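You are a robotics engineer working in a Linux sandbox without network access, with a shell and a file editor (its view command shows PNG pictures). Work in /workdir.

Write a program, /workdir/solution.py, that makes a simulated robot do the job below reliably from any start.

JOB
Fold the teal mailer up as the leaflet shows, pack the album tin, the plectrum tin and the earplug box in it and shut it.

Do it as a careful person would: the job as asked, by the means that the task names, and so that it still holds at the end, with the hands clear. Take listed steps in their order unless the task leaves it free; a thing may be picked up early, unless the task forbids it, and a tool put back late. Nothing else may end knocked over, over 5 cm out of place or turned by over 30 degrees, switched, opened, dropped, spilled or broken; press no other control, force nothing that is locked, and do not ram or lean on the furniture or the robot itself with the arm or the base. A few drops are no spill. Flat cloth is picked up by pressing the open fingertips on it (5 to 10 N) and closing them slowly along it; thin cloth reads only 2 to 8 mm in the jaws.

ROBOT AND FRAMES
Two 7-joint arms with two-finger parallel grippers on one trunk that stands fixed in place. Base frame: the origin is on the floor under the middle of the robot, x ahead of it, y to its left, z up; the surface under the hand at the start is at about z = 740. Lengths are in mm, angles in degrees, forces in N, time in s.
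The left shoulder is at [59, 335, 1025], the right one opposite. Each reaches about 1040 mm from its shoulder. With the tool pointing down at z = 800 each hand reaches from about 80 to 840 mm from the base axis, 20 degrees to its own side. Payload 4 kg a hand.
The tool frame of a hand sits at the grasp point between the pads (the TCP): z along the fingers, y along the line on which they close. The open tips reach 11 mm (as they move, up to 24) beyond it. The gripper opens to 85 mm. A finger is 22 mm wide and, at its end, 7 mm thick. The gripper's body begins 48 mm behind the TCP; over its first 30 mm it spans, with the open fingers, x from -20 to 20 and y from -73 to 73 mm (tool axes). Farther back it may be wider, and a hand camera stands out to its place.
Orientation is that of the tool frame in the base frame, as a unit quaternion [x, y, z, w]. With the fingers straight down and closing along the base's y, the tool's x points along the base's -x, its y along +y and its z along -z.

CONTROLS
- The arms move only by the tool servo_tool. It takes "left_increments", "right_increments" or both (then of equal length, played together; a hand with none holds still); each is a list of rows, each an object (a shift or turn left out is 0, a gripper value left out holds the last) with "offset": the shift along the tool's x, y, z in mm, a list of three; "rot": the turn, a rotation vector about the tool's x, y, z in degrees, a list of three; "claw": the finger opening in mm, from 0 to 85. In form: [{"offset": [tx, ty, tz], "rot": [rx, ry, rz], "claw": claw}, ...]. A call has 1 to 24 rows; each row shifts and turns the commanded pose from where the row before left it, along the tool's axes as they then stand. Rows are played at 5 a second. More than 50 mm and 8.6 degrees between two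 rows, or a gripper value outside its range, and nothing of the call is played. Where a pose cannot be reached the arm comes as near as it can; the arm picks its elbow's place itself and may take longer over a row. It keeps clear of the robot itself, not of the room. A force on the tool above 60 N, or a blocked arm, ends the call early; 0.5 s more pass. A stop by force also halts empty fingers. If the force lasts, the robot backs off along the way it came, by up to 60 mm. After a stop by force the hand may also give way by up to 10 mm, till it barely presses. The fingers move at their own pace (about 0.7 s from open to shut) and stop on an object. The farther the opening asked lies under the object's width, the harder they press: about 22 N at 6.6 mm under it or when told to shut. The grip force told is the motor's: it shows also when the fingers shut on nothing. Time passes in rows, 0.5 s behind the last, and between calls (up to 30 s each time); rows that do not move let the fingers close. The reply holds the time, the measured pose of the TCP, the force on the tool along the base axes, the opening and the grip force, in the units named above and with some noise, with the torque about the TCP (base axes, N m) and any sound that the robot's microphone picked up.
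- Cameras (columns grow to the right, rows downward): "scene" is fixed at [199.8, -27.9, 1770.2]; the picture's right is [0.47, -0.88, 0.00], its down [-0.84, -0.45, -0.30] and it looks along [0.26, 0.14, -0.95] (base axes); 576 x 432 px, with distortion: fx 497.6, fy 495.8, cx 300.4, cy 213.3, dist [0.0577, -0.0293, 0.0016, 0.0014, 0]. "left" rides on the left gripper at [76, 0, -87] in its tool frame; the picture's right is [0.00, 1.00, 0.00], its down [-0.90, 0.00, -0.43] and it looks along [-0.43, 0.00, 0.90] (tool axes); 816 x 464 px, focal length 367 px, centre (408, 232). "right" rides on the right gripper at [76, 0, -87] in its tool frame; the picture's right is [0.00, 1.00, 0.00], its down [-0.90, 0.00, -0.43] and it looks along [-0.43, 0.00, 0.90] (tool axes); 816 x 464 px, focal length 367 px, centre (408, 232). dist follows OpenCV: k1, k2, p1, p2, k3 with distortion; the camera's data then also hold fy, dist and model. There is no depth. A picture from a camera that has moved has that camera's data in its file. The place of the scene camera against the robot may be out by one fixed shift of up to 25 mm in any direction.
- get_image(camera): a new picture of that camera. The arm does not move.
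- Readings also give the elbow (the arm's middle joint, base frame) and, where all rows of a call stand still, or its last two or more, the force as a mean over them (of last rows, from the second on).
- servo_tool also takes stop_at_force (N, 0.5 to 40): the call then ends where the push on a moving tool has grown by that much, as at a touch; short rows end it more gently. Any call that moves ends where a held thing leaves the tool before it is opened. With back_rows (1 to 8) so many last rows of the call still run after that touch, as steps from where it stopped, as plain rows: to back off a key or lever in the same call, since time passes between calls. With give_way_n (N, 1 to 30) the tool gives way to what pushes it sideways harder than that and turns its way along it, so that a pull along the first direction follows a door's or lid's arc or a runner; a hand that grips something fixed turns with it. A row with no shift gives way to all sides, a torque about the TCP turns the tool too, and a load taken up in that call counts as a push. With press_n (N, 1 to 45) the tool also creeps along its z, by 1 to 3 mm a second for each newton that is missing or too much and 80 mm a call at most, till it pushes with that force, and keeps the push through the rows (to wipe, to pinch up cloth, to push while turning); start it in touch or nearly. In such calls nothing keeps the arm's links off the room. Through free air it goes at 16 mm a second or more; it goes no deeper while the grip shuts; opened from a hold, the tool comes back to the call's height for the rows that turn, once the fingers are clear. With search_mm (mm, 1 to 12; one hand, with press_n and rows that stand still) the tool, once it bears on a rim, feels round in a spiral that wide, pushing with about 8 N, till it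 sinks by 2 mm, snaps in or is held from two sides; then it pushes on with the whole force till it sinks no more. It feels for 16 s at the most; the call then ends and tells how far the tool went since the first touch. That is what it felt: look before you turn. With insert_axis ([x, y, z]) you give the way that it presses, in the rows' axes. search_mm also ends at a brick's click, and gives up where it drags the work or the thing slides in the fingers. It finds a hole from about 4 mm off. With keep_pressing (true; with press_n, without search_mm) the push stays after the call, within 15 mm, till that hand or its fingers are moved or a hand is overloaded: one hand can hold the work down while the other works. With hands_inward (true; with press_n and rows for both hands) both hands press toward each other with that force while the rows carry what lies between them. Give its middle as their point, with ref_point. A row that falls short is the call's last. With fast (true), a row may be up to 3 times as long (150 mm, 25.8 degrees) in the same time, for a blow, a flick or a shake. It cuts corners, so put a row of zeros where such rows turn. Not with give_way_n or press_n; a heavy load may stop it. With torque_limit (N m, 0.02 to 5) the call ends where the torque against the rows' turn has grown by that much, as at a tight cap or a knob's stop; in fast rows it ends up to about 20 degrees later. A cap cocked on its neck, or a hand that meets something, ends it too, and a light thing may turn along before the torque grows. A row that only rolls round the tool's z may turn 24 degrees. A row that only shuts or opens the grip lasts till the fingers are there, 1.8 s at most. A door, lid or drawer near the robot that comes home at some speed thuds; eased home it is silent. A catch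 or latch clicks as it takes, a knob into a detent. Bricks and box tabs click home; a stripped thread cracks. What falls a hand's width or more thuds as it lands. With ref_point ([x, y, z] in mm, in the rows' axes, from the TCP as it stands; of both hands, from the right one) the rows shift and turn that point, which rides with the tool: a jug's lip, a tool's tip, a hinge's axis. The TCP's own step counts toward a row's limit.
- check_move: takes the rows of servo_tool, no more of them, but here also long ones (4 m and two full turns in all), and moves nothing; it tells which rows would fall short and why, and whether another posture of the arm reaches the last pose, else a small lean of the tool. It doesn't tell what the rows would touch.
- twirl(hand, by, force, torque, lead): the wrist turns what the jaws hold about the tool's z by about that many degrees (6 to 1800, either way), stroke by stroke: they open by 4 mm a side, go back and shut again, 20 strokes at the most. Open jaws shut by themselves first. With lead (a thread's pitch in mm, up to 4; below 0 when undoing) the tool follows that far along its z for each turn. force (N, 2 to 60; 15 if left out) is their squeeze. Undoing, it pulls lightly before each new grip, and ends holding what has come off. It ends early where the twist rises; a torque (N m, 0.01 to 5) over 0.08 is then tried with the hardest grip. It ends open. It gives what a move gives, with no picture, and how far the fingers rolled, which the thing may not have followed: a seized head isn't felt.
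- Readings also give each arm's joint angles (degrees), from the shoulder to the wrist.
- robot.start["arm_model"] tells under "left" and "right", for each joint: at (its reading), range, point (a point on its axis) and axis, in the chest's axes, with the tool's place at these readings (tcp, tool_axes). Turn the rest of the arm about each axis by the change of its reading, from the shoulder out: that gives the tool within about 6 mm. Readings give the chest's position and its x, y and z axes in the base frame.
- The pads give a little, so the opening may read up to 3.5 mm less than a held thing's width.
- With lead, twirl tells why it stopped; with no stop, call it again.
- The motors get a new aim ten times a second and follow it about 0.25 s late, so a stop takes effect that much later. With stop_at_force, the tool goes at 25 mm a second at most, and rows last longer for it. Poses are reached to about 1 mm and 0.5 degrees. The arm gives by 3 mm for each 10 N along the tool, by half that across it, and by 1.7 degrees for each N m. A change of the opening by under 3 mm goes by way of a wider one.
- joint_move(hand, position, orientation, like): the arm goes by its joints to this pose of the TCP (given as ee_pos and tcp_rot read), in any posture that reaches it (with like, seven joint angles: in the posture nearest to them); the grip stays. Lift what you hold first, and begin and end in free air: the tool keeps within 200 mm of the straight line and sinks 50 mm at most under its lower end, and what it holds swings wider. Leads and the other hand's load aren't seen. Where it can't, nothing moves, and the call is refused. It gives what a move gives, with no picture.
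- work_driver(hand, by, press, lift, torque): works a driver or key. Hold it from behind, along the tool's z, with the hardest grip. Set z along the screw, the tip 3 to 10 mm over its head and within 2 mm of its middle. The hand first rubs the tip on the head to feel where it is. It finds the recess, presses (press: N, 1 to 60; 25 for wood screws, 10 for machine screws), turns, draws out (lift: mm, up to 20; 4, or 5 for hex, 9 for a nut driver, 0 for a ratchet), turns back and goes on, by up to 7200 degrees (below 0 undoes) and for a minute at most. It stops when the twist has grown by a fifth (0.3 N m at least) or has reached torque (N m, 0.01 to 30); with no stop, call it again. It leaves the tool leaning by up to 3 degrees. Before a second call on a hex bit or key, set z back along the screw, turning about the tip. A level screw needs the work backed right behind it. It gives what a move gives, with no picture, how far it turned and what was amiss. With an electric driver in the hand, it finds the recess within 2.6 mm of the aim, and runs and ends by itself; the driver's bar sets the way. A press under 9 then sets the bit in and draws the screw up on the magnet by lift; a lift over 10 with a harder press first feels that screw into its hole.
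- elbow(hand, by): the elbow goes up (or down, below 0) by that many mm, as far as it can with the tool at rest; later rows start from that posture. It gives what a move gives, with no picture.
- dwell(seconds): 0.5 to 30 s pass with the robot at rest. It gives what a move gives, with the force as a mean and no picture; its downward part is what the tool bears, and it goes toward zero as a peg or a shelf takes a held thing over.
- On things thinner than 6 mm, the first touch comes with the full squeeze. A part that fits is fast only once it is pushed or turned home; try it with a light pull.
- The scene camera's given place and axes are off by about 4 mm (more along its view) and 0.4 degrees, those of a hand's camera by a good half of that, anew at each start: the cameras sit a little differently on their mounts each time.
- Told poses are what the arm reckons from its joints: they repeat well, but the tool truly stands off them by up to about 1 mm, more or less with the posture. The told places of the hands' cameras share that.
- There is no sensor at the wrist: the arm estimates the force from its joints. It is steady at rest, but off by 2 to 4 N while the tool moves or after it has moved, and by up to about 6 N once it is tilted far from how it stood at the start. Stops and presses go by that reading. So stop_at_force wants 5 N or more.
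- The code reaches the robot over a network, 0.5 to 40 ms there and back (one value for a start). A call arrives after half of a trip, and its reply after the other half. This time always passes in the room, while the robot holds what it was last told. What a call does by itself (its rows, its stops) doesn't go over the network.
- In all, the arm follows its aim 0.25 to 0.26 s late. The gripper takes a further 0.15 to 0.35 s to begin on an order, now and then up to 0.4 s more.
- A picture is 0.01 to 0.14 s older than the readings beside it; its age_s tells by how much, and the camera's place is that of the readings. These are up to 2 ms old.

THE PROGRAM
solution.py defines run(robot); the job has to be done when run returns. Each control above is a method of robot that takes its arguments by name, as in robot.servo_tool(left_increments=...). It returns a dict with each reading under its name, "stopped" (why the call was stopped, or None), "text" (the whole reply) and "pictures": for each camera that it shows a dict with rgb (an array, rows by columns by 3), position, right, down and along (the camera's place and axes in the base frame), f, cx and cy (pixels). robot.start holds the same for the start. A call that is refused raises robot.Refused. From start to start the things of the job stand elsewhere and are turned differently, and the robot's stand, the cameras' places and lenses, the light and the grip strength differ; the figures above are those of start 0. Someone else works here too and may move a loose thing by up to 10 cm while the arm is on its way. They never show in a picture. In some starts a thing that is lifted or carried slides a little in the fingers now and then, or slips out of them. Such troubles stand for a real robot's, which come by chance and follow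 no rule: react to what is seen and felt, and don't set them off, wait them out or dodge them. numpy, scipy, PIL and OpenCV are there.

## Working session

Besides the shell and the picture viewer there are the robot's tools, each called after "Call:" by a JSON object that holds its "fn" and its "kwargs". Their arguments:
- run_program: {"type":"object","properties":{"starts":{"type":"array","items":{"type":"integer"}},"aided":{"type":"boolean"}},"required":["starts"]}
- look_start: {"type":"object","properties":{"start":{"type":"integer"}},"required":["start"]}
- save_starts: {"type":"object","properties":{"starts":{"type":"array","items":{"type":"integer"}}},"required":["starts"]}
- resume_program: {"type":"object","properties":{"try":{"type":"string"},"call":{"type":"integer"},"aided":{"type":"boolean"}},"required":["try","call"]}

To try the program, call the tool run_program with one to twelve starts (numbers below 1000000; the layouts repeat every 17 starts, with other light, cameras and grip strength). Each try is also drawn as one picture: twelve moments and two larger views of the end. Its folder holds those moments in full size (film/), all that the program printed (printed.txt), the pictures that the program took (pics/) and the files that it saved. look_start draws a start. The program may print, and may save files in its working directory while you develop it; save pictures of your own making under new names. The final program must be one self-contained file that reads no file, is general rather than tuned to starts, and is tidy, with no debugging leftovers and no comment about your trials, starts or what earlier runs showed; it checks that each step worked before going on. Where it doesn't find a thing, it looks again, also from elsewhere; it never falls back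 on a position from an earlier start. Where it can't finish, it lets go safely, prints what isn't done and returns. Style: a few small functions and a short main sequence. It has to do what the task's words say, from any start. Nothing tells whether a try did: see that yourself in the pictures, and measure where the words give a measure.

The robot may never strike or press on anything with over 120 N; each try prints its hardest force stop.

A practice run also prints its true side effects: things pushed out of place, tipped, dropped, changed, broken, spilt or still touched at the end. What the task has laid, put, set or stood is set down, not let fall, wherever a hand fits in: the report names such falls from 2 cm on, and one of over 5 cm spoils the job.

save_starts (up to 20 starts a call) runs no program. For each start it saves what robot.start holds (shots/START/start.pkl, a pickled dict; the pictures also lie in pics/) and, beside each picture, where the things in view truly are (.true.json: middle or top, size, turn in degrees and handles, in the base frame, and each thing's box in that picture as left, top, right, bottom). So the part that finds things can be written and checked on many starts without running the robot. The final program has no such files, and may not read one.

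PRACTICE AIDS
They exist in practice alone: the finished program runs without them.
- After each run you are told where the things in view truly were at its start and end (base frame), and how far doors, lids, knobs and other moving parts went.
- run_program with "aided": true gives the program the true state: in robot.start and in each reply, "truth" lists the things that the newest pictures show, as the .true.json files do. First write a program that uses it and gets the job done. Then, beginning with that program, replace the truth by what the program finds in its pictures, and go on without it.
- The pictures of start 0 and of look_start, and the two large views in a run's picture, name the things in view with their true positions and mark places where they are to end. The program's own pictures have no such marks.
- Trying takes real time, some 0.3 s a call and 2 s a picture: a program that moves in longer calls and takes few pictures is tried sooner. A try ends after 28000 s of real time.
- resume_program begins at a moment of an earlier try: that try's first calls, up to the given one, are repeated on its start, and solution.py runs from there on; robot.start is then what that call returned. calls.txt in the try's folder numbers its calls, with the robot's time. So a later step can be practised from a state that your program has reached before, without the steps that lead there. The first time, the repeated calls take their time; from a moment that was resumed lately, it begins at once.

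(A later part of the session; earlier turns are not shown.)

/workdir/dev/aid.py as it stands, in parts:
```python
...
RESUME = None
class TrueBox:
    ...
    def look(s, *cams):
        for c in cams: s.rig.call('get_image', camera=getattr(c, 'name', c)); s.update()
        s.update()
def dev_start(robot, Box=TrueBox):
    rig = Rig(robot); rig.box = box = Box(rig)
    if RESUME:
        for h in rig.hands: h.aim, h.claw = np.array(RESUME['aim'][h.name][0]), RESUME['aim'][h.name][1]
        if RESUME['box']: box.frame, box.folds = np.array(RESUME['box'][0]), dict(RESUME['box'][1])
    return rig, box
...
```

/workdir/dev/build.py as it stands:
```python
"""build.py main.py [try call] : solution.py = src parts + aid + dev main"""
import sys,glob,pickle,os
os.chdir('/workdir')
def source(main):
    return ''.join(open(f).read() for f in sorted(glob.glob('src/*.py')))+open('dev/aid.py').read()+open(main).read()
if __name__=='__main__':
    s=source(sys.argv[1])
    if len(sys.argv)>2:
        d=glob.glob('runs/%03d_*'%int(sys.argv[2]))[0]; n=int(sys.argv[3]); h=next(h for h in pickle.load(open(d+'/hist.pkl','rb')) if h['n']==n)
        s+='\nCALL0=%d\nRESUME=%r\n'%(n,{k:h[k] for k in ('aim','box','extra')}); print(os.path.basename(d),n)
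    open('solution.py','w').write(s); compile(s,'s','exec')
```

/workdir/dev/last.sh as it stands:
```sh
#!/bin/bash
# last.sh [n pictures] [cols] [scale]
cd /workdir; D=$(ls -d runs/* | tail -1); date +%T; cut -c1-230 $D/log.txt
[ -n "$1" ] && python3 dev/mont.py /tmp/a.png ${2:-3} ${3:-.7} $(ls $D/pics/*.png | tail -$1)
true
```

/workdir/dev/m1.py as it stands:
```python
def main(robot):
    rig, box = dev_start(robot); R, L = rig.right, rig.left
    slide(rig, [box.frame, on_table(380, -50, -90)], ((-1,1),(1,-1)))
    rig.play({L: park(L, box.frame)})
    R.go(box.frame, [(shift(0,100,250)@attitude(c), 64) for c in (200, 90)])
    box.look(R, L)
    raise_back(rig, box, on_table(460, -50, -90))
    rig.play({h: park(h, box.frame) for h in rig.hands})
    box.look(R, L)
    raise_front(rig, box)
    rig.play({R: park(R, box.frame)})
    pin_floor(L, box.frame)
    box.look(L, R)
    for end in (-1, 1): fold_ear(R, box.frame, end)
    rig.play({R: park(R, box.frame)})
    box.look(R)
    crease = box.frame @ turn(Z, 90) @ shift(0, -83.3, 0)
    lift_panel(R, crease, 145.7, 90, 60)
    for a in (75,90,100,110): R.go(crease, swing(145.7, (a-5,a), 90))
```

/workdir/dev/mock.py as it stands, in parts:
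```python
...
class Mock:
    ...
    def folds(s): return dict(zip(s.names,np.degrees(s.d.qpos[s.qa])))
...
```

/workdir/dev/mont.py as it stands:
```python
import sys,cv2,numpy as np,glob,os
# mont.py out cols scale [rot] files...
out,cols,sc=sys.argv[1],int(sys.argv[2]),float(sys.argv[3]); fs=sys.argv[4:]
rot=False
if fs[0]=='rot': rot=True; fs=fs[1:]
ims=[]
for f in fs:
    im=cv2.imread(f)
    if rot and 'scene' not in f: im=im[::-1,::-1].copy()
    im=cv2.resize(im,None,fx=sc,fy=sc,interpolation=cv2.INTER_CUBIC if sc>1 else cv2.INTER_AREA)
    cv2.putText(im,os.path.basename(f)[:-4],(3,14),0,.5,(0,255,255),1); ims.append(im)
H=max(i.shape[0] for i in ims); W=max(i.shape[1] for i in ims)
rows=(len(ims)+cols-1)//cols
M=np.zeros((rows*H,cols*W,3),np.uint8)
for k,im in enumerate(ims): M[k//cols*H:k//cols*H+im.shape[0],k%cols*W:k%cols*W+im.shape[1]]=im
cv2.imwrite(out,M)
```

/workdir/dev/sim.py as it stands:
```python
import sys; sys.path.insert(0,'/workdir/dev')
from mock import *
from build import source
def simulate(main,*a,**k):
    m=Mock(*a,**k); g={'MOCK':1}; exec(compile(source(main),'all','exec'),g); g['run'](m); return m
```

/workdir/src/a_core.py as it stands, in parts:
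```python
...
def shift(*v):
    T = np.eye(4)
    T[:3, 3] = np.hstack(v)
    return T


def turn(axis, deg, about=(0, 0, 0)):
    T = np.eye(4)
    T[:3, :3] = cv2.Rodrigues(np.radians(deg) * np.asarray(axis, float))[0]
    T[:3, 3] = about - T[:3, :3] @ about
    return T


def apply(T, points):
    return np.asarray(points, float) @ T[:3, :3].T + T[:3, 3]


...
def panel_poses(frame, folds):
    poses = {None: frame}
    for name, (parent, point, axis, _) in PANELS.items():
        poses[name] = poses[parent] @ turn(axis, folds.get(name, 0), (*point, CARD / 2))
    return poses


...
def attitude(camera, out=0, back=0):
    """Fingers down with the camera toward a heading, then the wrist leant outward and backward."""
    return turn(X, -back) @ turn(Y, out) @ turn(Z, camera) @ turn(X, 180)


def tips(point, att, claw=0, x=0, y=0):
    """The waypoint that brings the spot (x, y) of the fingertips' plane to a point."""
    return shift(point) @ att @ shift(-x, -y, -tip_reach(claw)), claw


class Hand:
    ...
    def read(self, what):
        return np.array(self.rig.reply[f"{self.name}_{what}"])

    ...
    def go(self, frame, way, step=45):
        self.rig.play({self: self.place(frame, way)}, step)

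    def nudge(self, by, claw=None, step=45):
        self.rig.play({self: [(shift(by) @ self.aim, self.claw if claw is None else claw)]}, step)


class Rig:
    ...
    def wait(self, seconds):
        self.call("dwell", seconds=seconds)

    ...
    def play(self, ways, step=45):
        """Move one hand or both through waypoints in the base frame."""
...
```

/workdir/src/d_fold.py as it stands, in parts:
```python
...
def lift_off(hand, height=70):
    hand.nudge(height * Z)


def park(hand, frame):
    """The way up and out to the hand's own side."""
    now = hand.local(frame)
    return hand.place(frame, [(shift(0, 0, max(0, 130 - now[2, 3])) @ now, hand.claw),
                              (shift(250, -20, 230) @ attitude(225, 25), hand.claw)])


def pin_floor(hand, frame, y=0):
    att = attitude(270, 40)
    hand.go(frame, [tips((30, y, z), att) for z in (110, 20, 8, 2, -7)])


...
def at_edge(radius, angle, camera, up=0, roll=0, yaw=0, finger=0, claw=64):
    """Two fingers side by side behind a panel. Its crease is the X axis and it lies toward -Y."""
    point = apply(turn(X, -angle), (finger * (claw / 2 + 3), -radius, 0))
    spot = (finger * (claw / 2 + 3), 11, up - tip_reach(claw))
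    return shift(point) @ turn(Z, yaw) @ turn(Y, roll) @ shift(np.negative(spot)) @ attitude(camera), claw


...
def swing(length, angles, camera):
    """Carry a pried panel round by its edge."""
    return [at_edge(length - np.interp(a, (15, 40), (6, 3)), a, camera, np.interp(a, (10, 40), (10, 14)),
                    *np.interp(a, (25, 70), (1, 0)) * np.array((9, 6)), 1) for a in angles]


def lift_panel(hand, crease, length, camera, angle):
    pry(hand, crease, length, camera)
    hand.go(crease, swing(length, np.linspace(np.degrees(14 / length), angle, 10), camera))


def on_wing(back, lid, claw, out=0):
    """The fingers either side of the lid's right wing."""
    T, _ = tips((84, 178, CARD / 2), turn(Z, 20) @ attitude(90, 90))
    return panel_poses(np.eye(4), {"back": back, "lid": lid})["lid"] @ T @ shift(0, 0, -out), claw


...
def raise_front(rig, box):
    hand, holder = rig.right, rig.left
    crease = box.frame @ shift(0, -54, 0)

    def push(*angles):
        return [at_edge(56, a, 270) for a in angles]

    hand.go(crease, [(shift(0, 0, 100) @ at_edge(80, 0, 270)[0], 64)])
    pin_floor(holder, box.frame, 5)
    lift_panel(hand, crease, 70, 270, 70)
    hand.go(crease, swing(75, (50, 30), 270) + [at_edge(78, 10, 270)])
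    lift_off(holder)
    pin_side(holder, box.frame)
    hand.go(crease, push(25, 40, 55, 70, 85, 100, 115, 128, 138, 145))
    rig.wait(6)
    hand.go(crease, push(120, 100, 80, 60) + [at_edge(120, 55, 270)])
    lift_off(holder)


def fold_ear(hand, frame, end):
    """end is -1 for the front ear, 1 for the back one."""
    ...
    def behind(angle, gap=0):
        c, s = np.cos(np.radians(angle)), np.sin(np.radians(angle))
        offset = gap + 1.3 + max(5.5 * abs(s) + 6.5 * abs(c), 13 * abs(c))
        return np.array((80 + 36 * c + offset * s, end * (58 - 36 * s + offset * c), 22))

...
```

```bash
cd /workdir
cat >> src/d_fold.py <<'E'


def astride(rolled):
    """One fingertip outside the upright outer wall, the other on the inner wall, rolled over by so much."""
    pose = panel_poses(np.eye(4), {"right wall": 90, "right top": rolled / 2, "right inner": rolled / 2})["right inner"]
    upper = apply(pose, (161.2 + np.interp(rolled, (40, 110, 180), (42, 46, 32)), -10, 0))
    lower = np.array((84.6, -10, 40))
    dx, _, dz = upper - lower
    return tips((upper + lower) / 2, attitude(270, np.degrees(np.arctan2(dz, -dx))), np.hypot(dx, dz))
E
cat > dev/m2.py <<'E'
def main(robot):
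    rig, box = dev_start(robot); R, L = rig.right, rig.left
    crease = box.frame @ turn(Z, 90) @ shift(0, -83.3, 0)
    if not RESUME:
        pin_floor(L, box.frame); rig.play({R: park(R, box.frame)}); lift_panel(R, crease, 145.7, 90, 110)
    R.go(crease, swing(149, (95, 80, 65, 50), 90) + swing(200, (40,), 90))
    T, w = astride(40)
    R.go(box.frame, [(shift(125, 0, -8) @ T, w)])
    box.look(R)
    R.go(box.frame, [(T, w)], step=20)
    for a in ((55,70), (85,100), (115,130), (145,160), (170,), (180,)):
        R.go(box.frame, [astride(b) for b in a], step=10)
    box.look(R, L)
    R.go(box.frame, [(astride(180)[0], 0)]*5)
    R.go(box.frame, [(astride(180)[0], 40)]*5)
    R.nudge(120*Z)
    box.look(R)
E
cat > /tmp/t2.py <<'E'
import sys; sys.path.insert(0,'/workdir/dev')
from sim import *
m=simulate('dev/m2.py',460,-50,-90,{'front':77,'back':75,'right front ear':79,'right back ear':78})
E
python3 /tmp/t2.py | cut -c1-200; python3 dev/build.py dev/m2.py 15 63
```

```text
1 3s pin_floor L [-31.4 -0.0 5.3] e [-1.4 0.0 12.0] w -3.9 BOX [460.0 -50.0 -90.0 0.0] front=77 back=72 Rfe=79 Rbe=78
2 6s main R [245.4 -20.1 220.3] e [0.0 -0.0 0.0] w 85.0
3 9s pry R [243.5 -1.4 0.6] e [5.9 0.1 0.7] w 64.0
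4 10s pry R [242.4 0.2 7.9] e [6.7 1.2 0.3] w 64.2 Rtop=5 Rinner=5
5 13s lift_panel R [46.3 -0.6 120.6] e [0.6 0.4 0.5] w 64.0 Rfe=89 Rbe=89 Rwall=90 Rtop=29 Rinner=19
6 14s main R [248.0 -2.9 116.4] e [0.0 0.0 -0.0] w 64.0 Rfe=79 Rbe=78 Rwall=41 Rtop=10 Rinner=5
7 18s main R [195.0 -12.1 67.9] e [-0.0 0.0 0.0] w 77.7 Rwall=39
9 20s main R [76.0 -10.7 83.9] e [5.6 -0.7 7.9] w 79.0 front=75 Rfe=102 Rbe=99 Rwall=94 Rtop=-18 Rinner=-22 {r.palm>right inner 5} {r.linka>right inner 44}
10 21s main R [65.1 -11.5 70.5] e [3.1 -1.5 3.4] w 71.4 front=66 back=63 Rfe=132 Rbe=129 Rwall=110 Rinner=-37 {r.linka>right inner 16} {r.palm>right inner 5}
11 22s main R [61.5 -10.1 58.5] e [2.4 -0.1 3.4] w 59.9 front=52 back=51 Rfe=136 Rbe=135 Rwall=122 Rinner=-46 {r.palm>right inner 10} {r.linka>right inner 10}
12 23s main R [56.0 -10.1 55.3] e [-8.0 -0.1 10.2] w 44.4 front=46 back=44 Rfe=144 Rbe=143 Rwall=129 Rinner=-40 {r.palm>right inner 23} {r.linka>right inner 7}
13 24s main R [51.7 -10.1 58.8] e [-21.0 -0.0 18.1] w 31.1 back=42 Rfe=142 Rbe=140 Rtop=-24 Rinner=-20 {r.palm>right inner 37} {r.linka>right inner 16}
14 25s main R [52.6 -10.1 60.7] e [-22.8 -0.0 20.3] w 27.7 Rfe=139 Rbe=137 Rwall=127 Rtop=-26 Rinner=-14 {r.palm>right inner 45} {r.linka>right inner 14}
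15 26s main R [56.0 -10.1 62.3] e [-22.0 -0.0 21.7] w 25.2 front=49 back=46 Rfe=135 Rbe=133 Rwall=123 Rtop=-37 Rinner=-1 {r.palm>right inner 46} {r.linka>right inner 13}
18 27s main R [56.2 -10.1 63.8] e [-22.0 -0.0 23.4] w 20.6 BOX [460.6 -51.2 -89.5 0.0] front=54 back=51 Rwall=121 Rinner=1 {r.palm>right inner 53} {r.linka>right inner 12}
19 29s main R [60.7 -10.1 58.7] e [-17.3 0.0 15.9] w 45.3 front=45 back=43 Rfe=143 Rbe=141 Rwall=129 Rtop=-44 Rinner=-10 {r.palm>right inner 77} {r.linka>right inner 8}
20 30s main R [78.9 -10.1 162.0] e [-0.0 0.0 -0.0] w 40.0 front=74 back=67 Rfe=84 Rbe=83 Rwall=71 Rtop=-20 Rinner=-8 {r.palm>right inner 37} {r.linkb>right inner 1}
015_start1 63
```

Call:
{"fn": "resume_program", "kwargs": {"try": "015_start1", "call": 63, "aided": true}}

```text
start 1: the program ran to its end; ended at 160 s after 16 calls; force stops 0; side effects: order box is still touched; picture: runs/016_start1/film.png
truly, at the start (base frame, mm): teal mailer middle [429.0, -82.0, 741.0], turned -85.0 degrees; album tin middle [444.0, 276.0, 748.0], turned -146.0 degrees; teal mailer inside top [433.0, -81.0, 743.0], turned -85.0 degrees; plectrum tin middle [640.0, 145.0, 748.0], turned -165.0 degrees; earplug box middle [663.0, -289.0, 748.0], turned 156.0 degrees; teal mailer left inner wall middle [413.0, 114.0, 741.0], turned to 0.0 degrees (shut 90.0, open 0.0); teal mailer left wall top middle [416.0, 76.0, 741.0], turned to 0.0 degrees (shut 90.0, open 0.0); teal mailer left back ear middle [508.0, 29.0, 741.0], turned to 0.0 degrees (shut 90.0, open 0.0); teal mailer left outer wall middle [419.0, 37.0, 741.0], turned to -0.0 degrees (shut 90.0, open 0.0); teal mailer left lid wing middle [597.0, 31.0, 741.0], turned to 0.0 degrees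 (shut 90.0, open 0.0); teal mailer right back ear middle [526.0, -178.0, 741.0], turned to 0.0 degrees (shut 90.0, open 0.0); teal mailer right wall top middle [443.0, -239.0, 741.0], turned to 0.0 degrees (shut 90.0, open 0.0); teal mailer right outer wall middle [440.0, -200.0, 741.0], turned to -0.0 degrees (shut 90.0, open 0.0); teal mailer right inner wall middle [446.0, -277.0, 741.0], turned to 0.0 degrees (shut 90.0, open 0.0); teal mailer right lid wing middle [614.0, -164.0, 741.0], turned to 0.0 degrees (shut 90.0, open 0.0); teal mailer back wall middle [519.0, -74.0, 741.0], turned to -0.0 degrees (shut 90.0, open 0.0)
truly, at the end (base frame, mm): teal mailer middle [459.0, -51.0, 741.0], turned -89.0 degrees; album tin middle [444.0, 276.0, 748.0], turned -146.0 degrees; teal mailer inside top [463.0, -51.0, 743.0], turned -89.0 degrees; plectrum tin middle [640.0, 145.0, 748.0], turned -165.0 degrees; earplug box middle [669.0, -266.0, 748.0], turned 162.0 degrees; teal mailer front wall middle [396.0, -52.0, 775.0], turned to 75.4 degrees (shut 90.0, open 0.0); teal mailer left outer wall middle [458.0, 68.0, 742.0], turned to 0.1 degrees (shut 90.0, open 0.0); teal mailer left front ear middle [395.0, 52.0, 774.0], turned to -0.5 degrees (shut 90.0, open 0.0); teal mailer back wall middle [524.0, -50.0, 775.0], turned to 71.1 degrees (shut 90.0, open 0.0); teal mailer left back ear middle [523.0, 54.0, 774.0], turned to -1.0 degrees (shut 90.0, open 0.0); teal mailer right inner wall middle [460.0, -153.0, 823.0], turned to 62.6 degrees (shut 90.0, open 0.0); teal mailer left wall top middle [457.0, 107.0, 742.0], turned to -0.7 degrees (shut 90.0, open 0.0); teal mailer right lid wing middle [553.0, -148.0, 858.0], turned to 0.0 degrees (shut 90.0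, open 0.0); teal mailer right wall top middle [460.0, -181.0, 799.0], turned to 31.4 degrees (shut 90.0, open 0.0); teal mailer right front ear middle [420.0, -136.0, 780.0], turned to 79.3 degrees (shut 90.0, open 0.0); teal mailer right back ear middle [503.0, -136.0, 781.0], turned to 77.8 degrees (shut 90.0, open 0.0)
truly, parts that move: teal mailer left inner wall turns from 90 (shut) to 0 (open) degrees: 0 at the start, 0 to 1 on the way, 0.7 at the end; teal mailer left wall top turns from 90 (shut) to 0 (open) degrees: 0 at the start, -0.8 to 0.7 on the way, -0.7 at the end; teal mailer left back ear turns from 90 (shut) to 0 (open) degrees: 0 at the start, -9.5 to 0 on the way, -1 at the end; teal mailer left outer wall turns from 90 (shut) to 0 (open) degrees: -0 at the start, -0.2 to 0.7 on the way, 0.1 at the end; teal mailer left lid wing turns from 90 (shut) to 0 (open) degrees: 0 at the start, -0.3 to 0 on the way, -0.3 at the end; teal mailer right back ear turns from 90 (shut) to 0 (open) degrees: 0 at the start, -9.5 to 136.6 on the way, 77.8 at the end; teal mailer right wall top turns from 90 (shut) to 0 (open) degrees: 0 at the start, 0 to 62.7 on the way, 31.4 at the end; teal mailer right outer wall turns from 90 (shut) to 0 (open) degrees: -0 at the start, -0 to 93.2 on the way, 88.6 at the end
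```

```bash
cd /workdir && dev/last.sh 4 2 .9
```

```text
14:47:31
64 143s main R [247.6 -2.5 116.8] e [-0.2 -0.7 0.3] w 64.4 F [-0.6 -1.0 2.2] BOX [458.8 -50.6 -89.3 0.0] front=76 back=73 Rinner=7 Rfe=79 Rtop=10 Rbe=78
65 146s main R [195.0 -12.2 67.9] e [0.1 -1.1 -0.1] w 78.0 F [-0.6 -2.1 7.4] Rwall=43
67 148s main R [70.2 -10.7 76.4] e [0.6 -0.6 0.3] w 78.0 F [0.6 -1.2 7.7] Rtop=22 Rinner=14 Rwall=91 Rfe=93 Rbe=93
68 150s main R [61.9 -10.7 68.4] e [0.4 -0.6 1.2] w 71.0 F [-1.5 0.0 7.8] Rtop=41 Rinner=20 Rwall=93 Rfe=102 Rbe=101
69 151s main R [58.7 -11.2 55.1] e [0.4 -1.1 0.3] w 58.1 F [-0.2 -1.6 6.9] Rtop=63 Rinner=34 Rwall=91 Rfe=98 Rbe=99
70 152s main R [65.7 -11.0 44.6] e [1.7 -0.8 0.2] w 39.9 F [2.6 0.8 5.6] Rtop=61 Rinner=70 Rwall=89 Rfe=92 Rbe=92
71 153s main R [72.9 -10.7 41.5] e [-0.4 -0.5 1.2] w 25.5 F [1.8 -2.0 4.0] Rtop=55 Rinner=98 Rfe=89 Rbe=89 back=72
72 154s main R [75.1 -10.8 41.4] e [-1.0 -0.6 1.4] w 21.3 F [0.2 -0.5 3.7] Rtop=52 Rinner=108
73 155s main R [75.9 -10.8 41.7] e [-3.3 -0.5 1.4] w 19.2 F [-5.6 -1.1 4.5] Rtop=50 Rinner=112
76 156s main R [76.1 -10.8 41.7] e [-3.6 -0.8 1.4] w 18.9 F [-5.8 -1.6 6.0] Rinner=114
77 159s main R [76.0 -11.3 44.0] e [-3.7 -1.2 1.9] w 40.9 F [-0.3 -0.8 2.8] Rtop=45 Rinner=99
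78 160s main R [80.3 -11.4 162.7] e [0.4 -1.2 0.6] w 40.9 F [1.1 0.8 0.0] Rinner=63 Rtop=31 Rfe=79 Rbe=78
```

View /tmp/a.png

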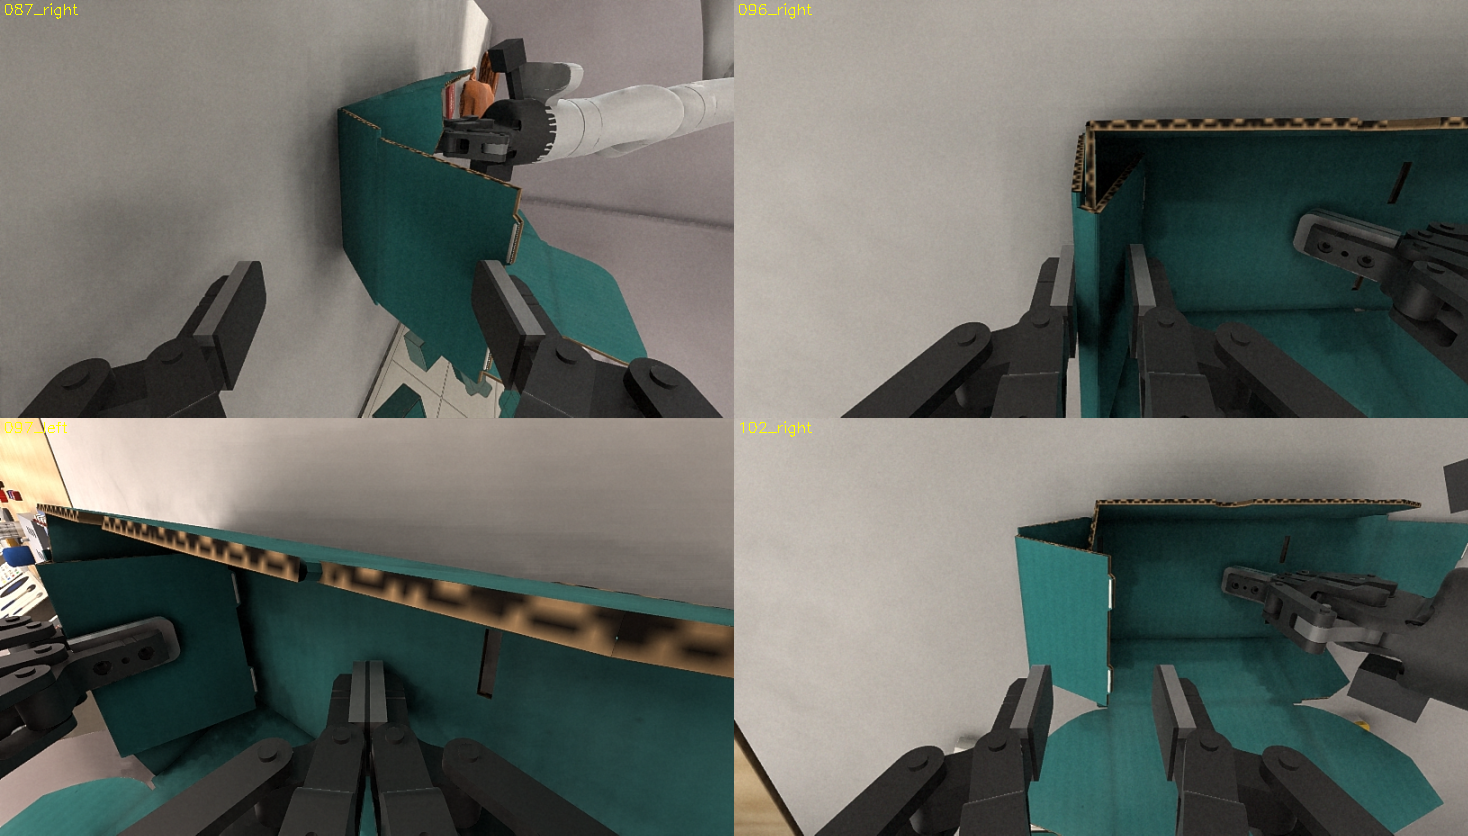

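```bash
cd /workdir && python3 - <<'E'
s=open('src/d_fold.py').read()
a=s.index('    pose = panel_poses(np.eye(4), {"right wall": 90'); b=s.index("    dx, _, dz")
s=s[:a]+'''    top = min(90, 0.8 * rolled)
    pose = panel_poses(np.eye(4), {"right wall": 90, "right top": top, "right inner": rolled - top})["right inner"]
    upper = apply(pose, (161.2 + np.interp(rolled, (40, 80, 115, 180), (22, 15, 15, 42)), -10, 0))
    lower = np.array((85, -10, np.interp(rolled, (115, 180), (45, 30))))
'''+s[b:]
open('src/d_fold.py','w').write(s)
E
sed -i 's/shift(125, 0, -8)/shift(110, 0, 0)/' dev/m2.py
python3 /tmp/t2.py | cut -c1-200 | tail -11; python3 dev/build.py dev/m2.py 15 63
```

```text
7 18s main R [186.0 -12.0 70.4] e [0.0 0.0 -0.0] w 54.1 {!lim right j7 167}
9 19s main R [77.1 -9.5 71.2] e [1.2 0.5 0.7] w 54.4 Rfe=90 Rbe=90 Rwall=90 Rtop=23 Rinner=13
10 20s main R [74.4 -9.7 66.2] e [0.6 0.2 2.0] w 45.2 Rtop=45 Rinner=18
11 21s main R [73.5 -10.0 60.9] e [0.2 -0.0 2.2] w 36.7 Rtop=73
12 22s main R [72.1 -10.1 52.6] e [-0.0 -0.1 1.8] w 32.6 Rwall=89 Rtop=84 Rinner=41
13 24s main R [74.5 -9.2 38.8] e [0.2 0.7 0.9] w 23.5 Rtop=86 Rinner=71
14 24s main R [76.7 -9.1 34.3] e [0.0 0.8 0.5] w 17.8 Rinner=82
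15 25s main R [79.8 -8.9 30.3] e [-0.2 1.0 0.2] w 10.9 Rinner=91
18 26s main R [80.6 -9.0 30.1] e [0.6 0.8 -0.0] w 9.2 back=70 Rtop=90 click 
19 28s main R [79.9 -9.8 32.0] e [0.0 0.0 0.0] w 40.0
20 29s main R [80.0 -9.8 152.0] e [-0.0 -0.0 -0.0] w 40.0
015_start1 63
```

Call:
{"fn": "resume_program", "kwargs": {"try": "015_start1", "call": 63, "aided": true}}

```text
start 1: the program ran to its end; ended at 162 s after 16 calls; force stops 0; side effects: order box is still touched; picture: runs/017_start1/film.png
truly, at the start (base frame, mm): teal mailer middle [429.0, -82.0, 741.0], turned -85.0 degrees; album tin middle [444.0, 276.0, 748.0], turned -146.0 degrees; teal mailer inside top [433.0, -81.0, 743.0], turned -85.0 degrees; plectrum tin middle [640.0, 145.0, 748.0], turned -165.0 degrees; earplug box middle [663.0, -289.0, 748.0], turned 156.0 degrees; teal mailer left inner wall middle [413.0, 114.0, 741.0], turned to 0.0 degrees (shut 90.0, open 0.0); teal mailer left wall top middle [416.0, 76.0, 741.0], turned to 0.0 degrees (shut 90.0, open 0.0); teal mailer left back ear middle [508.0, 29.0, 741.0], turned to 0.0 degrees (shut 90.0, open 0.0); teal mailer left outer wall middle [419.0, 37.0, 741.0], turned to -0.0 degrees (shut 90.0, open 0.0); teal mailer left lid wing middle [597.0, 31.0, 741.0], turned to 0.0 degrees (shut 90.0, open 0.0); teal mailer right back ear middle [526.0, -178.0, 741.0], turned to 0.0 degrees (shut 90.0, open 0.0); teal mailer right wall top middle [443.0, -239.0, 741.0], turned to 0.0 degrees (shut 90.0, open 0.0); teal mailer right outer wall middle [440.0, -200.0, 741.0], turned to -0.0 degrees (shut 90.0, open 0.0); teal mailer right inner wall middle [446.0, -277.0, 741.0], turned to 0.0 degrees (shut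 90.0, open 0.0); teal mailer right lid wing middle [614.0, -164.0, 741.0], turned to 0.0 degrees (shut 90.0, open 0.0); teal mailer back wall middle [519.0, -74.0, 741.0], turned to -0.0 degrees (shut 90.0, open 0.0)
truly, at the end (base frame, mm): teal mailer middle [459.0, -51.0, 741.0], turned -89.0 degrees; album tin middle [444.0, 276.0, 748.0], turned -146.0 degrees; teal mailer inside top [463.0, -51.0, 743.0], turned -89.0 degrees; plectrum tin middle [640.0, 145.0, 748.0], turned -165.0 degrees; earplug box middle [669.0, -266.0, 748.0], turned 162.0 degrees; teal mailer front wall middle [396.0, -52.0, 776.0], turned to 75.8 degrees (shut 90.0, open 0.0); teal mailer left outer wall middle [458.0, 68.0, 742.0], turned to 0.1 degrees (shut 90.0, open 0.0); teal mailer left front ear middle [395.0, 52.0, 774.0], turned to -0.5 degrees (shut 90.0, open 0.0); teal mailer back wall middle [525.0, -50.0, 775.0], turned to 69.9 degrees (shut 90.0, open 0.0); teal mailer left back ear middle [524.0, 54.0, 773.0], turned to -1.0 degrees (shut 90.0, open 0.0); teal mailer right inner wall middle [460.0, -151.0, 821.0], turned to 64.4 degrees (shut 90.0, open 0.0); teal mailer left wall top middle [457.0, 107.0, 742.0], turned to -0.7 degrees (shut 90.0, open 0.0); teal mailer right lid wing middle [555.0, -148.0, 857.0], turned to 0.0 degrees (shut 90.0, open 0.0); teal mailer right wall top middle [460.0, -180.0, 799.0], turned to 33.6 degrees (shut 90.0, open 0.0); teal mailer right front ear middle [420.0, -136.0, 780.0], turned to 79.3 degrees (shut 90.0, open 0.0); teal mailer right back ear middle [504.0, -136.0, 782.0], turned to 77.8 degrees (shut 90.0, open 0.0)
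truly, parts that move: teal mailer left inner wall turns from 90 (shut) to 0 (open) degrees: 0 at the start, 0 to 0 on the way, 0 at the end; teal mailer left wall top turns from 90 (shut) to 0 (open) degrees: 0 at the start, -0.7 to 0 on the way, -0.7 at the end; teal mailer left back ear turns from 90 (shut) to 0 (open) degrees: 0 at the start, -1 to 0 on the way, -1 at the end; teal mailer left outer wall turns from 90 (shut) to 0 (open) degrees: -0 at the start, -0 to 0.1 on the way, 0.1 at the end; teal mailer left lid wing turns from 90 (shut) to 0 (open) degrees: 0 at the start, -0.3 to 0 on the way, -0.3 at the end; teal mailer right back ear turns from 90 (shut) to 0 (open) degrees: 0 at the start, 0 to 101 on the way, 77.8 at the end; teal mailer right wall top turns from 90 (shut) to 0 (open) degrees: 0 at the start, 0 to 66.1 on the way, 33.6 at the end; teal mailer right outer wall turns from 90 (shut) to 0 (open) degrees: -0 at the start, -0 to 93.4 on the way, 88.9 at the end
```

```bash
cd /workdir && dev/last.sh 2 2 .8
```

```text
14:51:04
64 143s main R [247.7 -2.5 116.9] e [0.1 -0.8 0.4] w 64.4 F [-0.5 -1.0 2.2] BOX [458.8 -50.7 -89.3 0.0] front=76 back=73 Rinner=7 Rfe=79 Rtop=10 Rbe=78
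65 146s main R [185.5 -12.2 70.7] e [-0.1 -1.3 0.3] w 53.5 F [-0.4 -2.1 7.3] Rwall=43
67 148s main R [76.5 -10.5 71.5] e [0.9 -0.3 1.1] w 53.9 F [0.7 -2.0 8.0] Rtop=20 Rwall=92 Rinner=12 Rfe=98 Rbe=97
68 150s main R [73.5 -10.3 66.6] e [0.0 -0.3 2.2] w 45.5 F [-1.4 -3.1 8.3] Rtop=36 Rfe=103 Rinner=18 Rbe=101 back=72
69 151s main R [73.4 -10.5 61.9] e [0.2 -0.5 3.2] w 37.1 F [-1.9 -0.9 10.9] Rtop=66 Rfe=99 Rinner=20
70 152s main R [70.6 -10.4 53.1] e [-1.1 -0.1 2.3] w 32.9 F [-1.2 0.1 9.9] Rtop=63 Rwall=91 Rinner=62 Rfe=97 Rbe=97
71 154s main R [74.0 -9.8 42.5] e [-0.0 0.4 4.6] w 23.1 F [2.6 -0.6 12.1] Rtop=56 Rinner=99 Rwall=89 Rfe=89 Rbe=89
72 156s main R [75.1 -9.8 39.7] e [-1.1 0.4 5.8] w 19.9 F [0.9 -1.0 13.1] Rtop=53 Rinner=108
73 157s main R [76.7 -9.5 37.6] e [-2.8 0.8 7.4] w 17.5 F [-2.1 0.4 16.2] Rinner=114 back=70
76 158s main R [76.8 -9.5 37.6] e [-3.1 0.4 7.4] w 17.1 F [-2.4 0.2 15.8]
77 161s main R [77.0 -9.8 39.4] e [-2.9 0.1 7.4] w 39.9 F [-1.3 -0.7 2.3] Rtop=48 Rinner=101
78 162s main R [80.5 -10.9 153.0] e [0.5 -1.1 1.0] w 39.9 F [-1.4 0.7 0.5] Rinner=64 Rtop=34 Rfe=79 Rbe=78
```

```bash
cd /workdir && python3 - <<'E'
s=open('src/d_fold.py').read()
a=s.index('    top = min(90, 0.8')
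s=s[:a]+'''    top = min(90, 0.8 * rolled)
    pose = panel_poses(np.eye(4), {"right wall": 90, "right top": top, "right inner": rolled - top})["right inner"]
    upper = apply(pose, (161.2 + np.interp(rolled, (40, 80, 120, 180), (22, 15, 15, 26)), -10, 0))
    lean = min(68, 180 - rolled)
    claw = (85 - upper[0]) / np.cos(np.radians(lean))
    press = np.interp(rolled, (90, 120), (0, 6))
    return tips(upper - press * Z, attitude(270, lean), claw, y=claw / 2)
'''
open('src/d_fold.py','w').write(s)
s=open('dev/m2.py').read()
s=s.replace("""    R.go(box.frame, [(astride(180)[0], 40)]*5)
""","""    if box.folds['right top']<80:
        lift_off(L, 110); att=attitude(270,40)
        L.go(box.frame, [tips(p, att) for p in ((55,-100,110),(55,-100,45),(55,-80,45),(55,-70,45),(55,-63,45))])
        L.go(box.frame, [tips((55,-100,45), att),tips((170,-100,60), att)]); att=attitude(180,60)
        L.go(box.frame, [tips(p, att) for p in ((170,0,60),(170,100,45),(75,100,40),(75,80,40),(75,70,40),(75,62,40))])
        box.look(L)
        L.go(box.frame, [tips(p, att) for p in ((75,100,40),(170,100,45))])
    R.go(box.frame, [(astride(180)[0], 40)]*5)
""")
open('dev/m2.py','w').write(s)
E
python3 /tmp/t2.py | cut -c1-200 | tail -11; python3 dev/build.py dev/m2.py 15 63
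```

```text
7 18s main R [186.0 -12.0 72.9] e [0.0 0.0 -0.0] w 49.4
9 19s main R [76.9 -9.6 73.8] e [1.1 0.4 0.8] w 49.7 Rfe=90 Rbe=90 Rwall=90 Rtop=23 Rinner=13
10 20s main R [74.5 -9.5 57.1] e [0.7 0.5 2.0] w 61.5 Rtop=45 Rinner=18
11 21s main R [73.5 -9.7 43.3] e [0.1 0.2 2.1] w 63.6 Rwall=88 Rtop=79
12 22s main R [74.2 -10.3 46.5] e [0.2 -0.3 3.2] w 36.5 Rbe=88 Rtop=87 Rinner=45
13 24s main R [76.4 -9.3 43.4] e [0.2 0.6 0.8] w 20.0 Rinner=74
14 25s main R [78.0 -8.5 41.7] e [0.1 1.2 0.2] w 15.7 Rinner=83
15 26s main R [80.3 -7.8 40.0] e [0.4 1.8 -0.3] w 11.3 Rinner=92
18 27s main R [80.4 -7.8 40.0] e [1.1 1.5 -0.3] w 9.1 back=71 Rbe=90 Rtop=90 click 
19 29s main R [79.4 -9.3 42.2] e [-0.0 -0.0 -0.0] w 40.0 Rbe=89 Rinner=90
20 30s main R [79.4 -9.3 162.2] e [-0.0 -0.0 -0.0] w 40.0
015_start1 63
```

Call:
{"fn": "resume_program", "kwargs": {"try": "015_start1", "call": 63, "aided": true}}

```text
start 1: the program ran to its end; ended at 171 s after 22 calls; force stops 0; side effects: none; picture: runs/018_start1/film.png
truly, at the start (base frame, mm): teal mailer middle [429.0, -82.0, 741.0], turned -85.0 degrees; album tin middle [444.0, 276.0, 748.0], turned -146.0 degrees; teal mailer inside top [433.0, -81.0, 743.0], turned -85.0 degrees; plectrum tin middle [640.0, 145.0, 748.0], turned -165.0 degrees; earplug box middle [663.0, -289.0, 748.0], turned 156.0 degrees; teal mailer left inner wall middle [413.0, 114.0, 741.0], turned to 0.0 degrees (shut 90.0, open 0.0); teal mailer left wall top middle [416.0, 76.0, 741.0], turned to 0.0 degrees (shut 90.0, open 0.0); teal mailer left back ear middle [508.0, 29.0, 741.0], turned to 0.0 degrees (shut 90.0, open 0.0); teal mailer left outer wall middle [419.0, 37.0, 741.0], turned to -0.0 degrees (shut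 90.0, open 0.0); teal mailer left lid wing middle [597.0, 31.0, 741.0], turned to 0.0 degrees (shut 90.0, open 0.0); teal mailer right back ear middle [526.0, -178.0, 741.0], turned to 0.0 degrees (shut 90.0, open 0.0); teal mailer right wall top middle [443.0, -239.0, 741.0], turned to 0.0 degrees (shut 90.0, open 0.0); teal mailer right outer wall middle [440.0, -200.0, 741.0], turned to -0.0 degrees (shut 90.0, open 0.0); teal mailer right inner wall middle [446.0, -277.0, 741.0], turned to 0.0 degrees (shut 90.0, open 0.0); teal mailer right lid wing middle [614.0, -164.0, 741.0], turned to 0.0 degrees (shut 90.0, open 0.0); teal mailer back wall middle [519.0, -74.0, 741.0], turned to -0.0 degrees (shut 90.0, open 0.0)
truly, at the end (base frame, mm): teal mailer middle [449.0, -46.0, 741.0], turned -88.0 degrees; album tin middle [444.0, 276.0, 748.0], turned -146.0 degrees; teal mailer inside top [453.0, -46.0, 743.0], turned -88.0 degrees; plectrum tin middle [640.0, 145.0, 748.0], turned -165.0 degrees; earplug box middle [669.0, -266.0, 748.0], turned 162.0 degrees; teal mailer left back ear middle [511.0, 60.0, 773.0], turned to 1.3 degrees (shut 90.0, open 0.0); teal mailer left lid wing middle [542.0, 56.0, 857.0], turned to -0.3 degrees (shut 90.0, open 0.0); teal mailer right inner wall middle [453.0, -145.0, 819.0], turned to 68.6 degrees (shut 90.0, open 0.0); teal mailer left inner wall middle [441.0, 150.0, 744.0], turned to 1.0 degrees (shut 90.0, open 0.0); teal mailer left wall top middle [443.0, 111.0, 742.0], turned to 1.1 degrees (shut 90.0, open 0.0); teal mailer right lid wing middle [550.0, -141.0, 857.0], turned to 0.0 degrees (shut 90.0, open 0.0); teal mailer left outer wall middle [444.0, 73.0, 742.0], turned to 0.3 degrees (shut 90.0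, open 0.0); teal mailer right wall top middle [454.0, -176.0, 799.0], turned to 33.9 degrees (shut 90.0, open 0.0); teal mailer right front ear middle [413.0, -132.0, 780.0], turned to 79.3 degrees (shut 90.0, open 0.0); teal mailer right back ear middle [497.0, -129.0, 782.0], turned to 77.8 degrees (shut 90.0, open 0.0); teal mailer lid middle [546.0, -42.0, 857.0], turned to 1.8 degrees (shut 90.0, open 0.0)
truly, parts that move: teal mailer left inner wall turns from 90 (shut) to 0 (open) degrees: 0 at the start, 0 to 1 on the way, 1 at the end; teal mailer left wall top turns from 90 (shut) to 0 (open) degrees: 0 at the start, 0 to 1.1 on the way, 1.1 at the end; teal mailer left back ear turns from 90 (shut) to 0 (open) degrees: 0 at the start, -1 to 9.2 on the way, 1.3 at the end; teal mailer left outer wall turns from 90 (shut) to 0 (open) degrees: -0 at the start, -0 to 0.3 on the way, 0.3 at the end; teal mailer left lid wing turns from 90 (shut) to 0 (open) degrees: 0 at the start, -0.3 to 0 on the way, -0.3 at the end; teal mailer right back ear turns from 90 (shut) to 0 (open) degrees: 0 at the start, 0 to 99.8 on the way, 77.8 at the end; teal mailer right wall top turns from 90 (shut) to 0 (open) degrees: 0 at the start, 0 to 65.5 on the way, 33.9 at the end; teal mailer right outer wall turns from 90 (shut) to 0 (open) degrees: -0 at the start, -0 to 92.9 on the way, 49.6 at the end
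```

```bash
cd /workdir && dev/last.sh 2 2 .8
```

```text
14:56:13
64 143s main R [247.7 -2.5 116.9] e [0.1 -0.8 0.4] w 64.4 F [-0.5 -1.0 2.2] BOX [458.8 -50.7 -89.3 0.0] front=76 back=73 Rinner=7 Rfe=79 Rtop=10 Rbe=78
65 146s main R [185.0 -11.7 73.0] e [-0.8 -0.8 0.1] w 49.3 F [-0.8 -2.2 7.6] Rwall=43
67 148s main R [75.9 -10.4 73.6] e [0.2 -0.3 0.7] w 49.7 F [0.8 -2.5 7.1] Rtop=20 Rinner=11 Rwall=93 Rfe=101 Rbe=99
68 149s main R [72.5 -11.1 57.5] e [-1.2 -1.0 2.2] w 61.6 F [-1.5 -4.2 10.3] Rtop=39 Rinner=18
69 151s main R [74.7 -11.2 46.2] e [-2.3 -0.9 3.5] w 76.6 F [-3.9 -4.0 15.5] Rwall=91 Rtop=54 Rfe=95 Rbe=95 back=71
70 152s main R [73.7 -10.2 47.8] e [-0.1 -0.1 4.4] w 36.4 F [2.7 -2.5 14.5] Rtop=66 Rwall=88 Rfe=89 Rinner=68 Rbe=89
71 153s main R [75.2 -10.2 45.8] e [-0.7 0.1 3.1] w 21.3 F [1.1 -1.1 9.7] Rtop=59 Rinner=97
72 155s main R [76.3 -9.9 45.9] e [-1.0 0.4 4.3] w 17.8 F [0.4 -1.3 12.4] Rtop=54 Rinner=107
73 156s main R [77.2 -9.9 45.4] e [-2.2 0.4 5.0] w 16.4 F [1.4 -0.4 12.1] Rinner=112
76 158s main R [77.1 -9.9 45.4] e [-2.6 0.0 5.0] w 16.4 F [-0.6 0.1 11.7] Rtop=52
77 159s lift_off L [-32.2 -6.3 101.7] e [-0.5 -1.2 -1.2] w 0.0 F [2.5 -0.1 -1.5]
78 161s main L [-53.6 -82.2 42.9] e [-0.6 -6.3 -2.0] w 0.0 F [0.2 -6.5 -1.2] BOX [467.9 -53.9 -93.1 0.0] Rinner=113 back=70
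79 162s main L [-169.7 -108.5 58.7] e [-0.1 -2.1 -1.3] w 0.0 F [1.8 0.4 0.5] BOX [462.2 -52.4 -90.3 0.0] lid=2
80 167s main L [-82.9 86.7 42.3] e [-7.1 11.9 2.4] w 0.0 F [-6.8 15.8 6.3] BOX [451.2 -56.1 -85.9 0.0] Lbe=9 Rwall=90
82 168s main L [-171.9 85.6 43.7] e [-1.1 -1.9 -1.3] w 0.0 F [2.3 0.1 -2.0] BOX [456.7 -52.7 -88.2 0.0] Lbe=1
83 170s main R [74.3 -10.2 42.1] e [-0.7 0.6 -0.2] w 40.9 F [-1.5 0.5 0.3] BOX [452.7 -61.0 -86.1 0.0] Rtop=48 Rinner=97
84 171s main R [90.4 -5.5 162.3] e [-0.0 -0.1 0.1] w 40.2 F [0.3 -0.3 2.1] BOX [449.1 -46.0 -87.9 0.0] Rinner=69 Rtop=34 Rfe=79 Rbe=78 Rwall=50
```

```bash
cd /workdir && ls runs/018*/pics/*.png; python3 - <<'E'
import cv2,glob,numpy as np
f=sorted(glob.glob('/workdir/runs/018*/pics/*.png'))
a=cv2.imread(f[-4])[100:300,330:490]; a=cv2.resize(a,None,fx=4,fy=4,interpolation=cv2.INTER_CUBIC); a=(255*(a/255)**.6).astype(np.uint8)
g=sorted(glob.glob('/workdir/runs/015*/pics/*.png'))
b=np.vstack([cv2.imread(g[-1])[:400],cv2.imread(g[-2])[:400]])
cv2.imwrite('/tmp/a.png',np.hstack([a,b]))
E
```

```text
runs/018_start1/pics/087_right.png
runs/018_start1/pics/097_right.png
runs/018_start1/pics/098_left.png
runs/018_start1/pics/105_left.png
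runs/018_start1/pics/109_right.png
```

View /tmp/a.png

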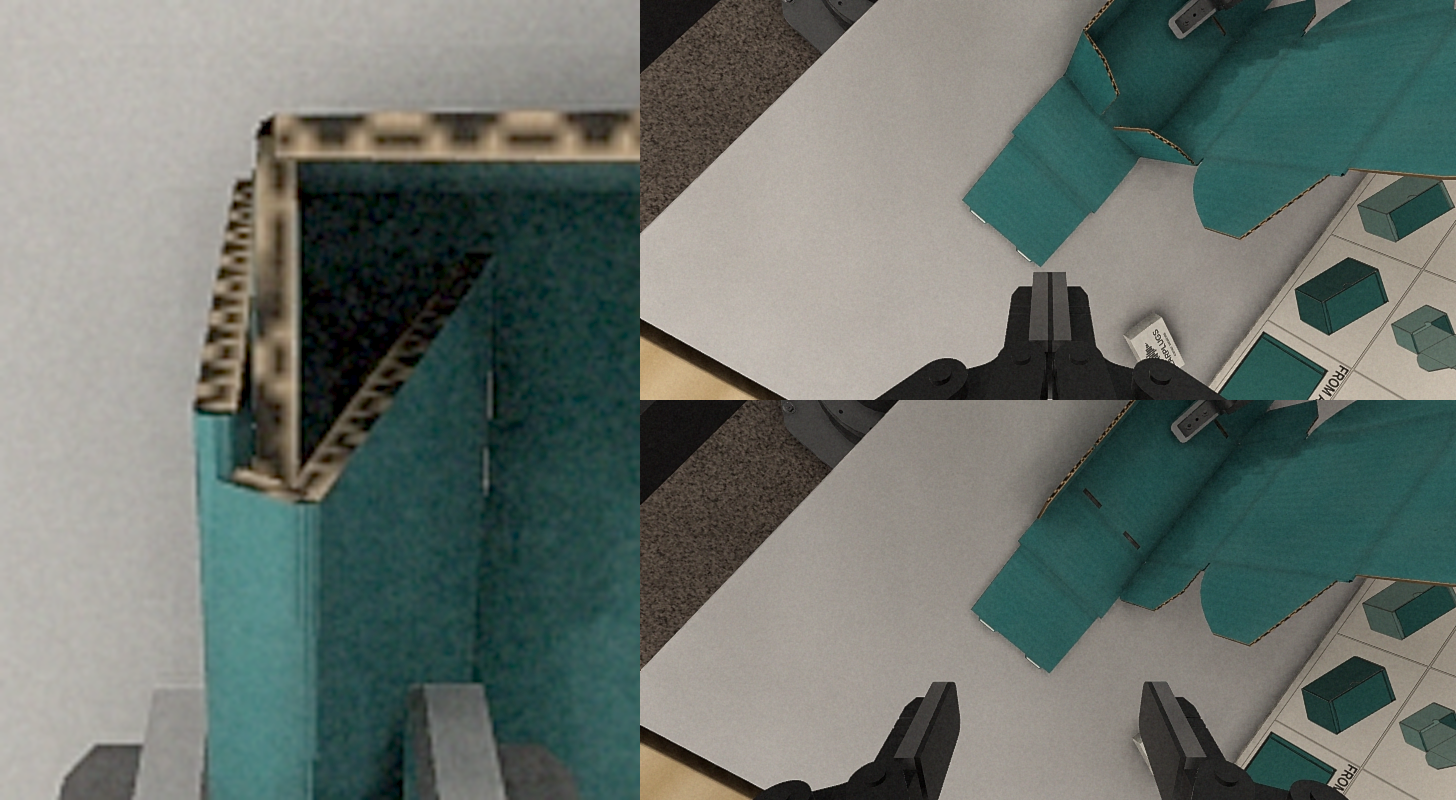

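```bash
cd /workdir && python3 - <<'E'
s=open('src/d_fold.py').read()
s=s.replace("lean = min(68, 180 - rolled)","lean = np.interp(rolled, (40, 100, 140, 180), (68, 50, 36, 0))")
s=s.replace("end * (58 - 36 * s + offset * c), 22))","end * (56 - 36 * s + offset * c), 17))")
open('src/d_fold.py','w').write(s)
E
cat > dev/m2.py <<'E'
def main(robot):
    rig, box = dev_start(robot); R, L = rig.right, rig.left
    R.go(box.frame, [on_wing(b, 0, 0) for b in np.linspace(140, 88, 9)])
    R.go(box.frame, [on_wing(88, 0, 60)]*3+[on_wing(88, 0, 60, 90)])
    box.look(R)
    crease = box.frame @ turn(Z, 180) @ shift(0, -54, 0)
    def push(*angles): return [(turn(X,15,apply(turn(X,-a),(0,-56,0)))@at_edge(56, a, 270)[0],64) for a in angles]
    R.go(crease, [(shift(-170,-60,90)@push(50)[0][0],64),(shift(0,-40,30)@push(50)[0][0],64)]+push(60,80,100,120,135,145))
    box.look('scene')
    R.go(crease, push(155)); rig.wait(8)
    R.go(crease, push(135,120,100,80,60)+[(shift(0,-40,30)@push(50)[0][0],64),(shift(-200,-60,90)@push(50)[0][0],64)])
    lift_off(L)
    rig.play({h: park(h, box.frame) for h in rig.hands})
    box.look(R)
    raise_front(rig, box)
    rig.play({R: park(R, box.frame)})
    pin_floor(L, box.frame, -8)
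    box.look(L, R)
    for end in (-1, 1): fold_ear(R, box.frame, end)
    rig.play({R: park(R, box.frame)})
    box.look(R)
    crease = box.frame @ turn(Z, 90) @ shift(0, -83.3, 0)
    lift_panel(R, crease, 148, 90, 95)
    R.go(crease, swing(149, (80, 65, 50), 90) + swing(200, (40,), 90))
    T, w = astride(40)
    R.go(box.frame, [(shift(110, 0, 0) @ T, w)])
    R.go(box.frame, [(T, w)], step=20)
    for a in ((55,70), (85,100), (115,130), (145,160), (170,), (180,)):
        R.go(box.frame, [astride(b) for b in a], step=10)
    R.go(box.frame, [(astride(180)[0], 0)]*3)
    box.look(R, L)
    R.go(box.frame, [(astride(180)[0], 40)]*3)
    R.nudge(120*Z)
    box.look(R)
E
sed -i 's/128, 138, 145))/128, 138, 146, 154))/' src/d_fold.py; python3 dev/build.py dev/m2.py 15 24
```

```text
015_start1 24
```

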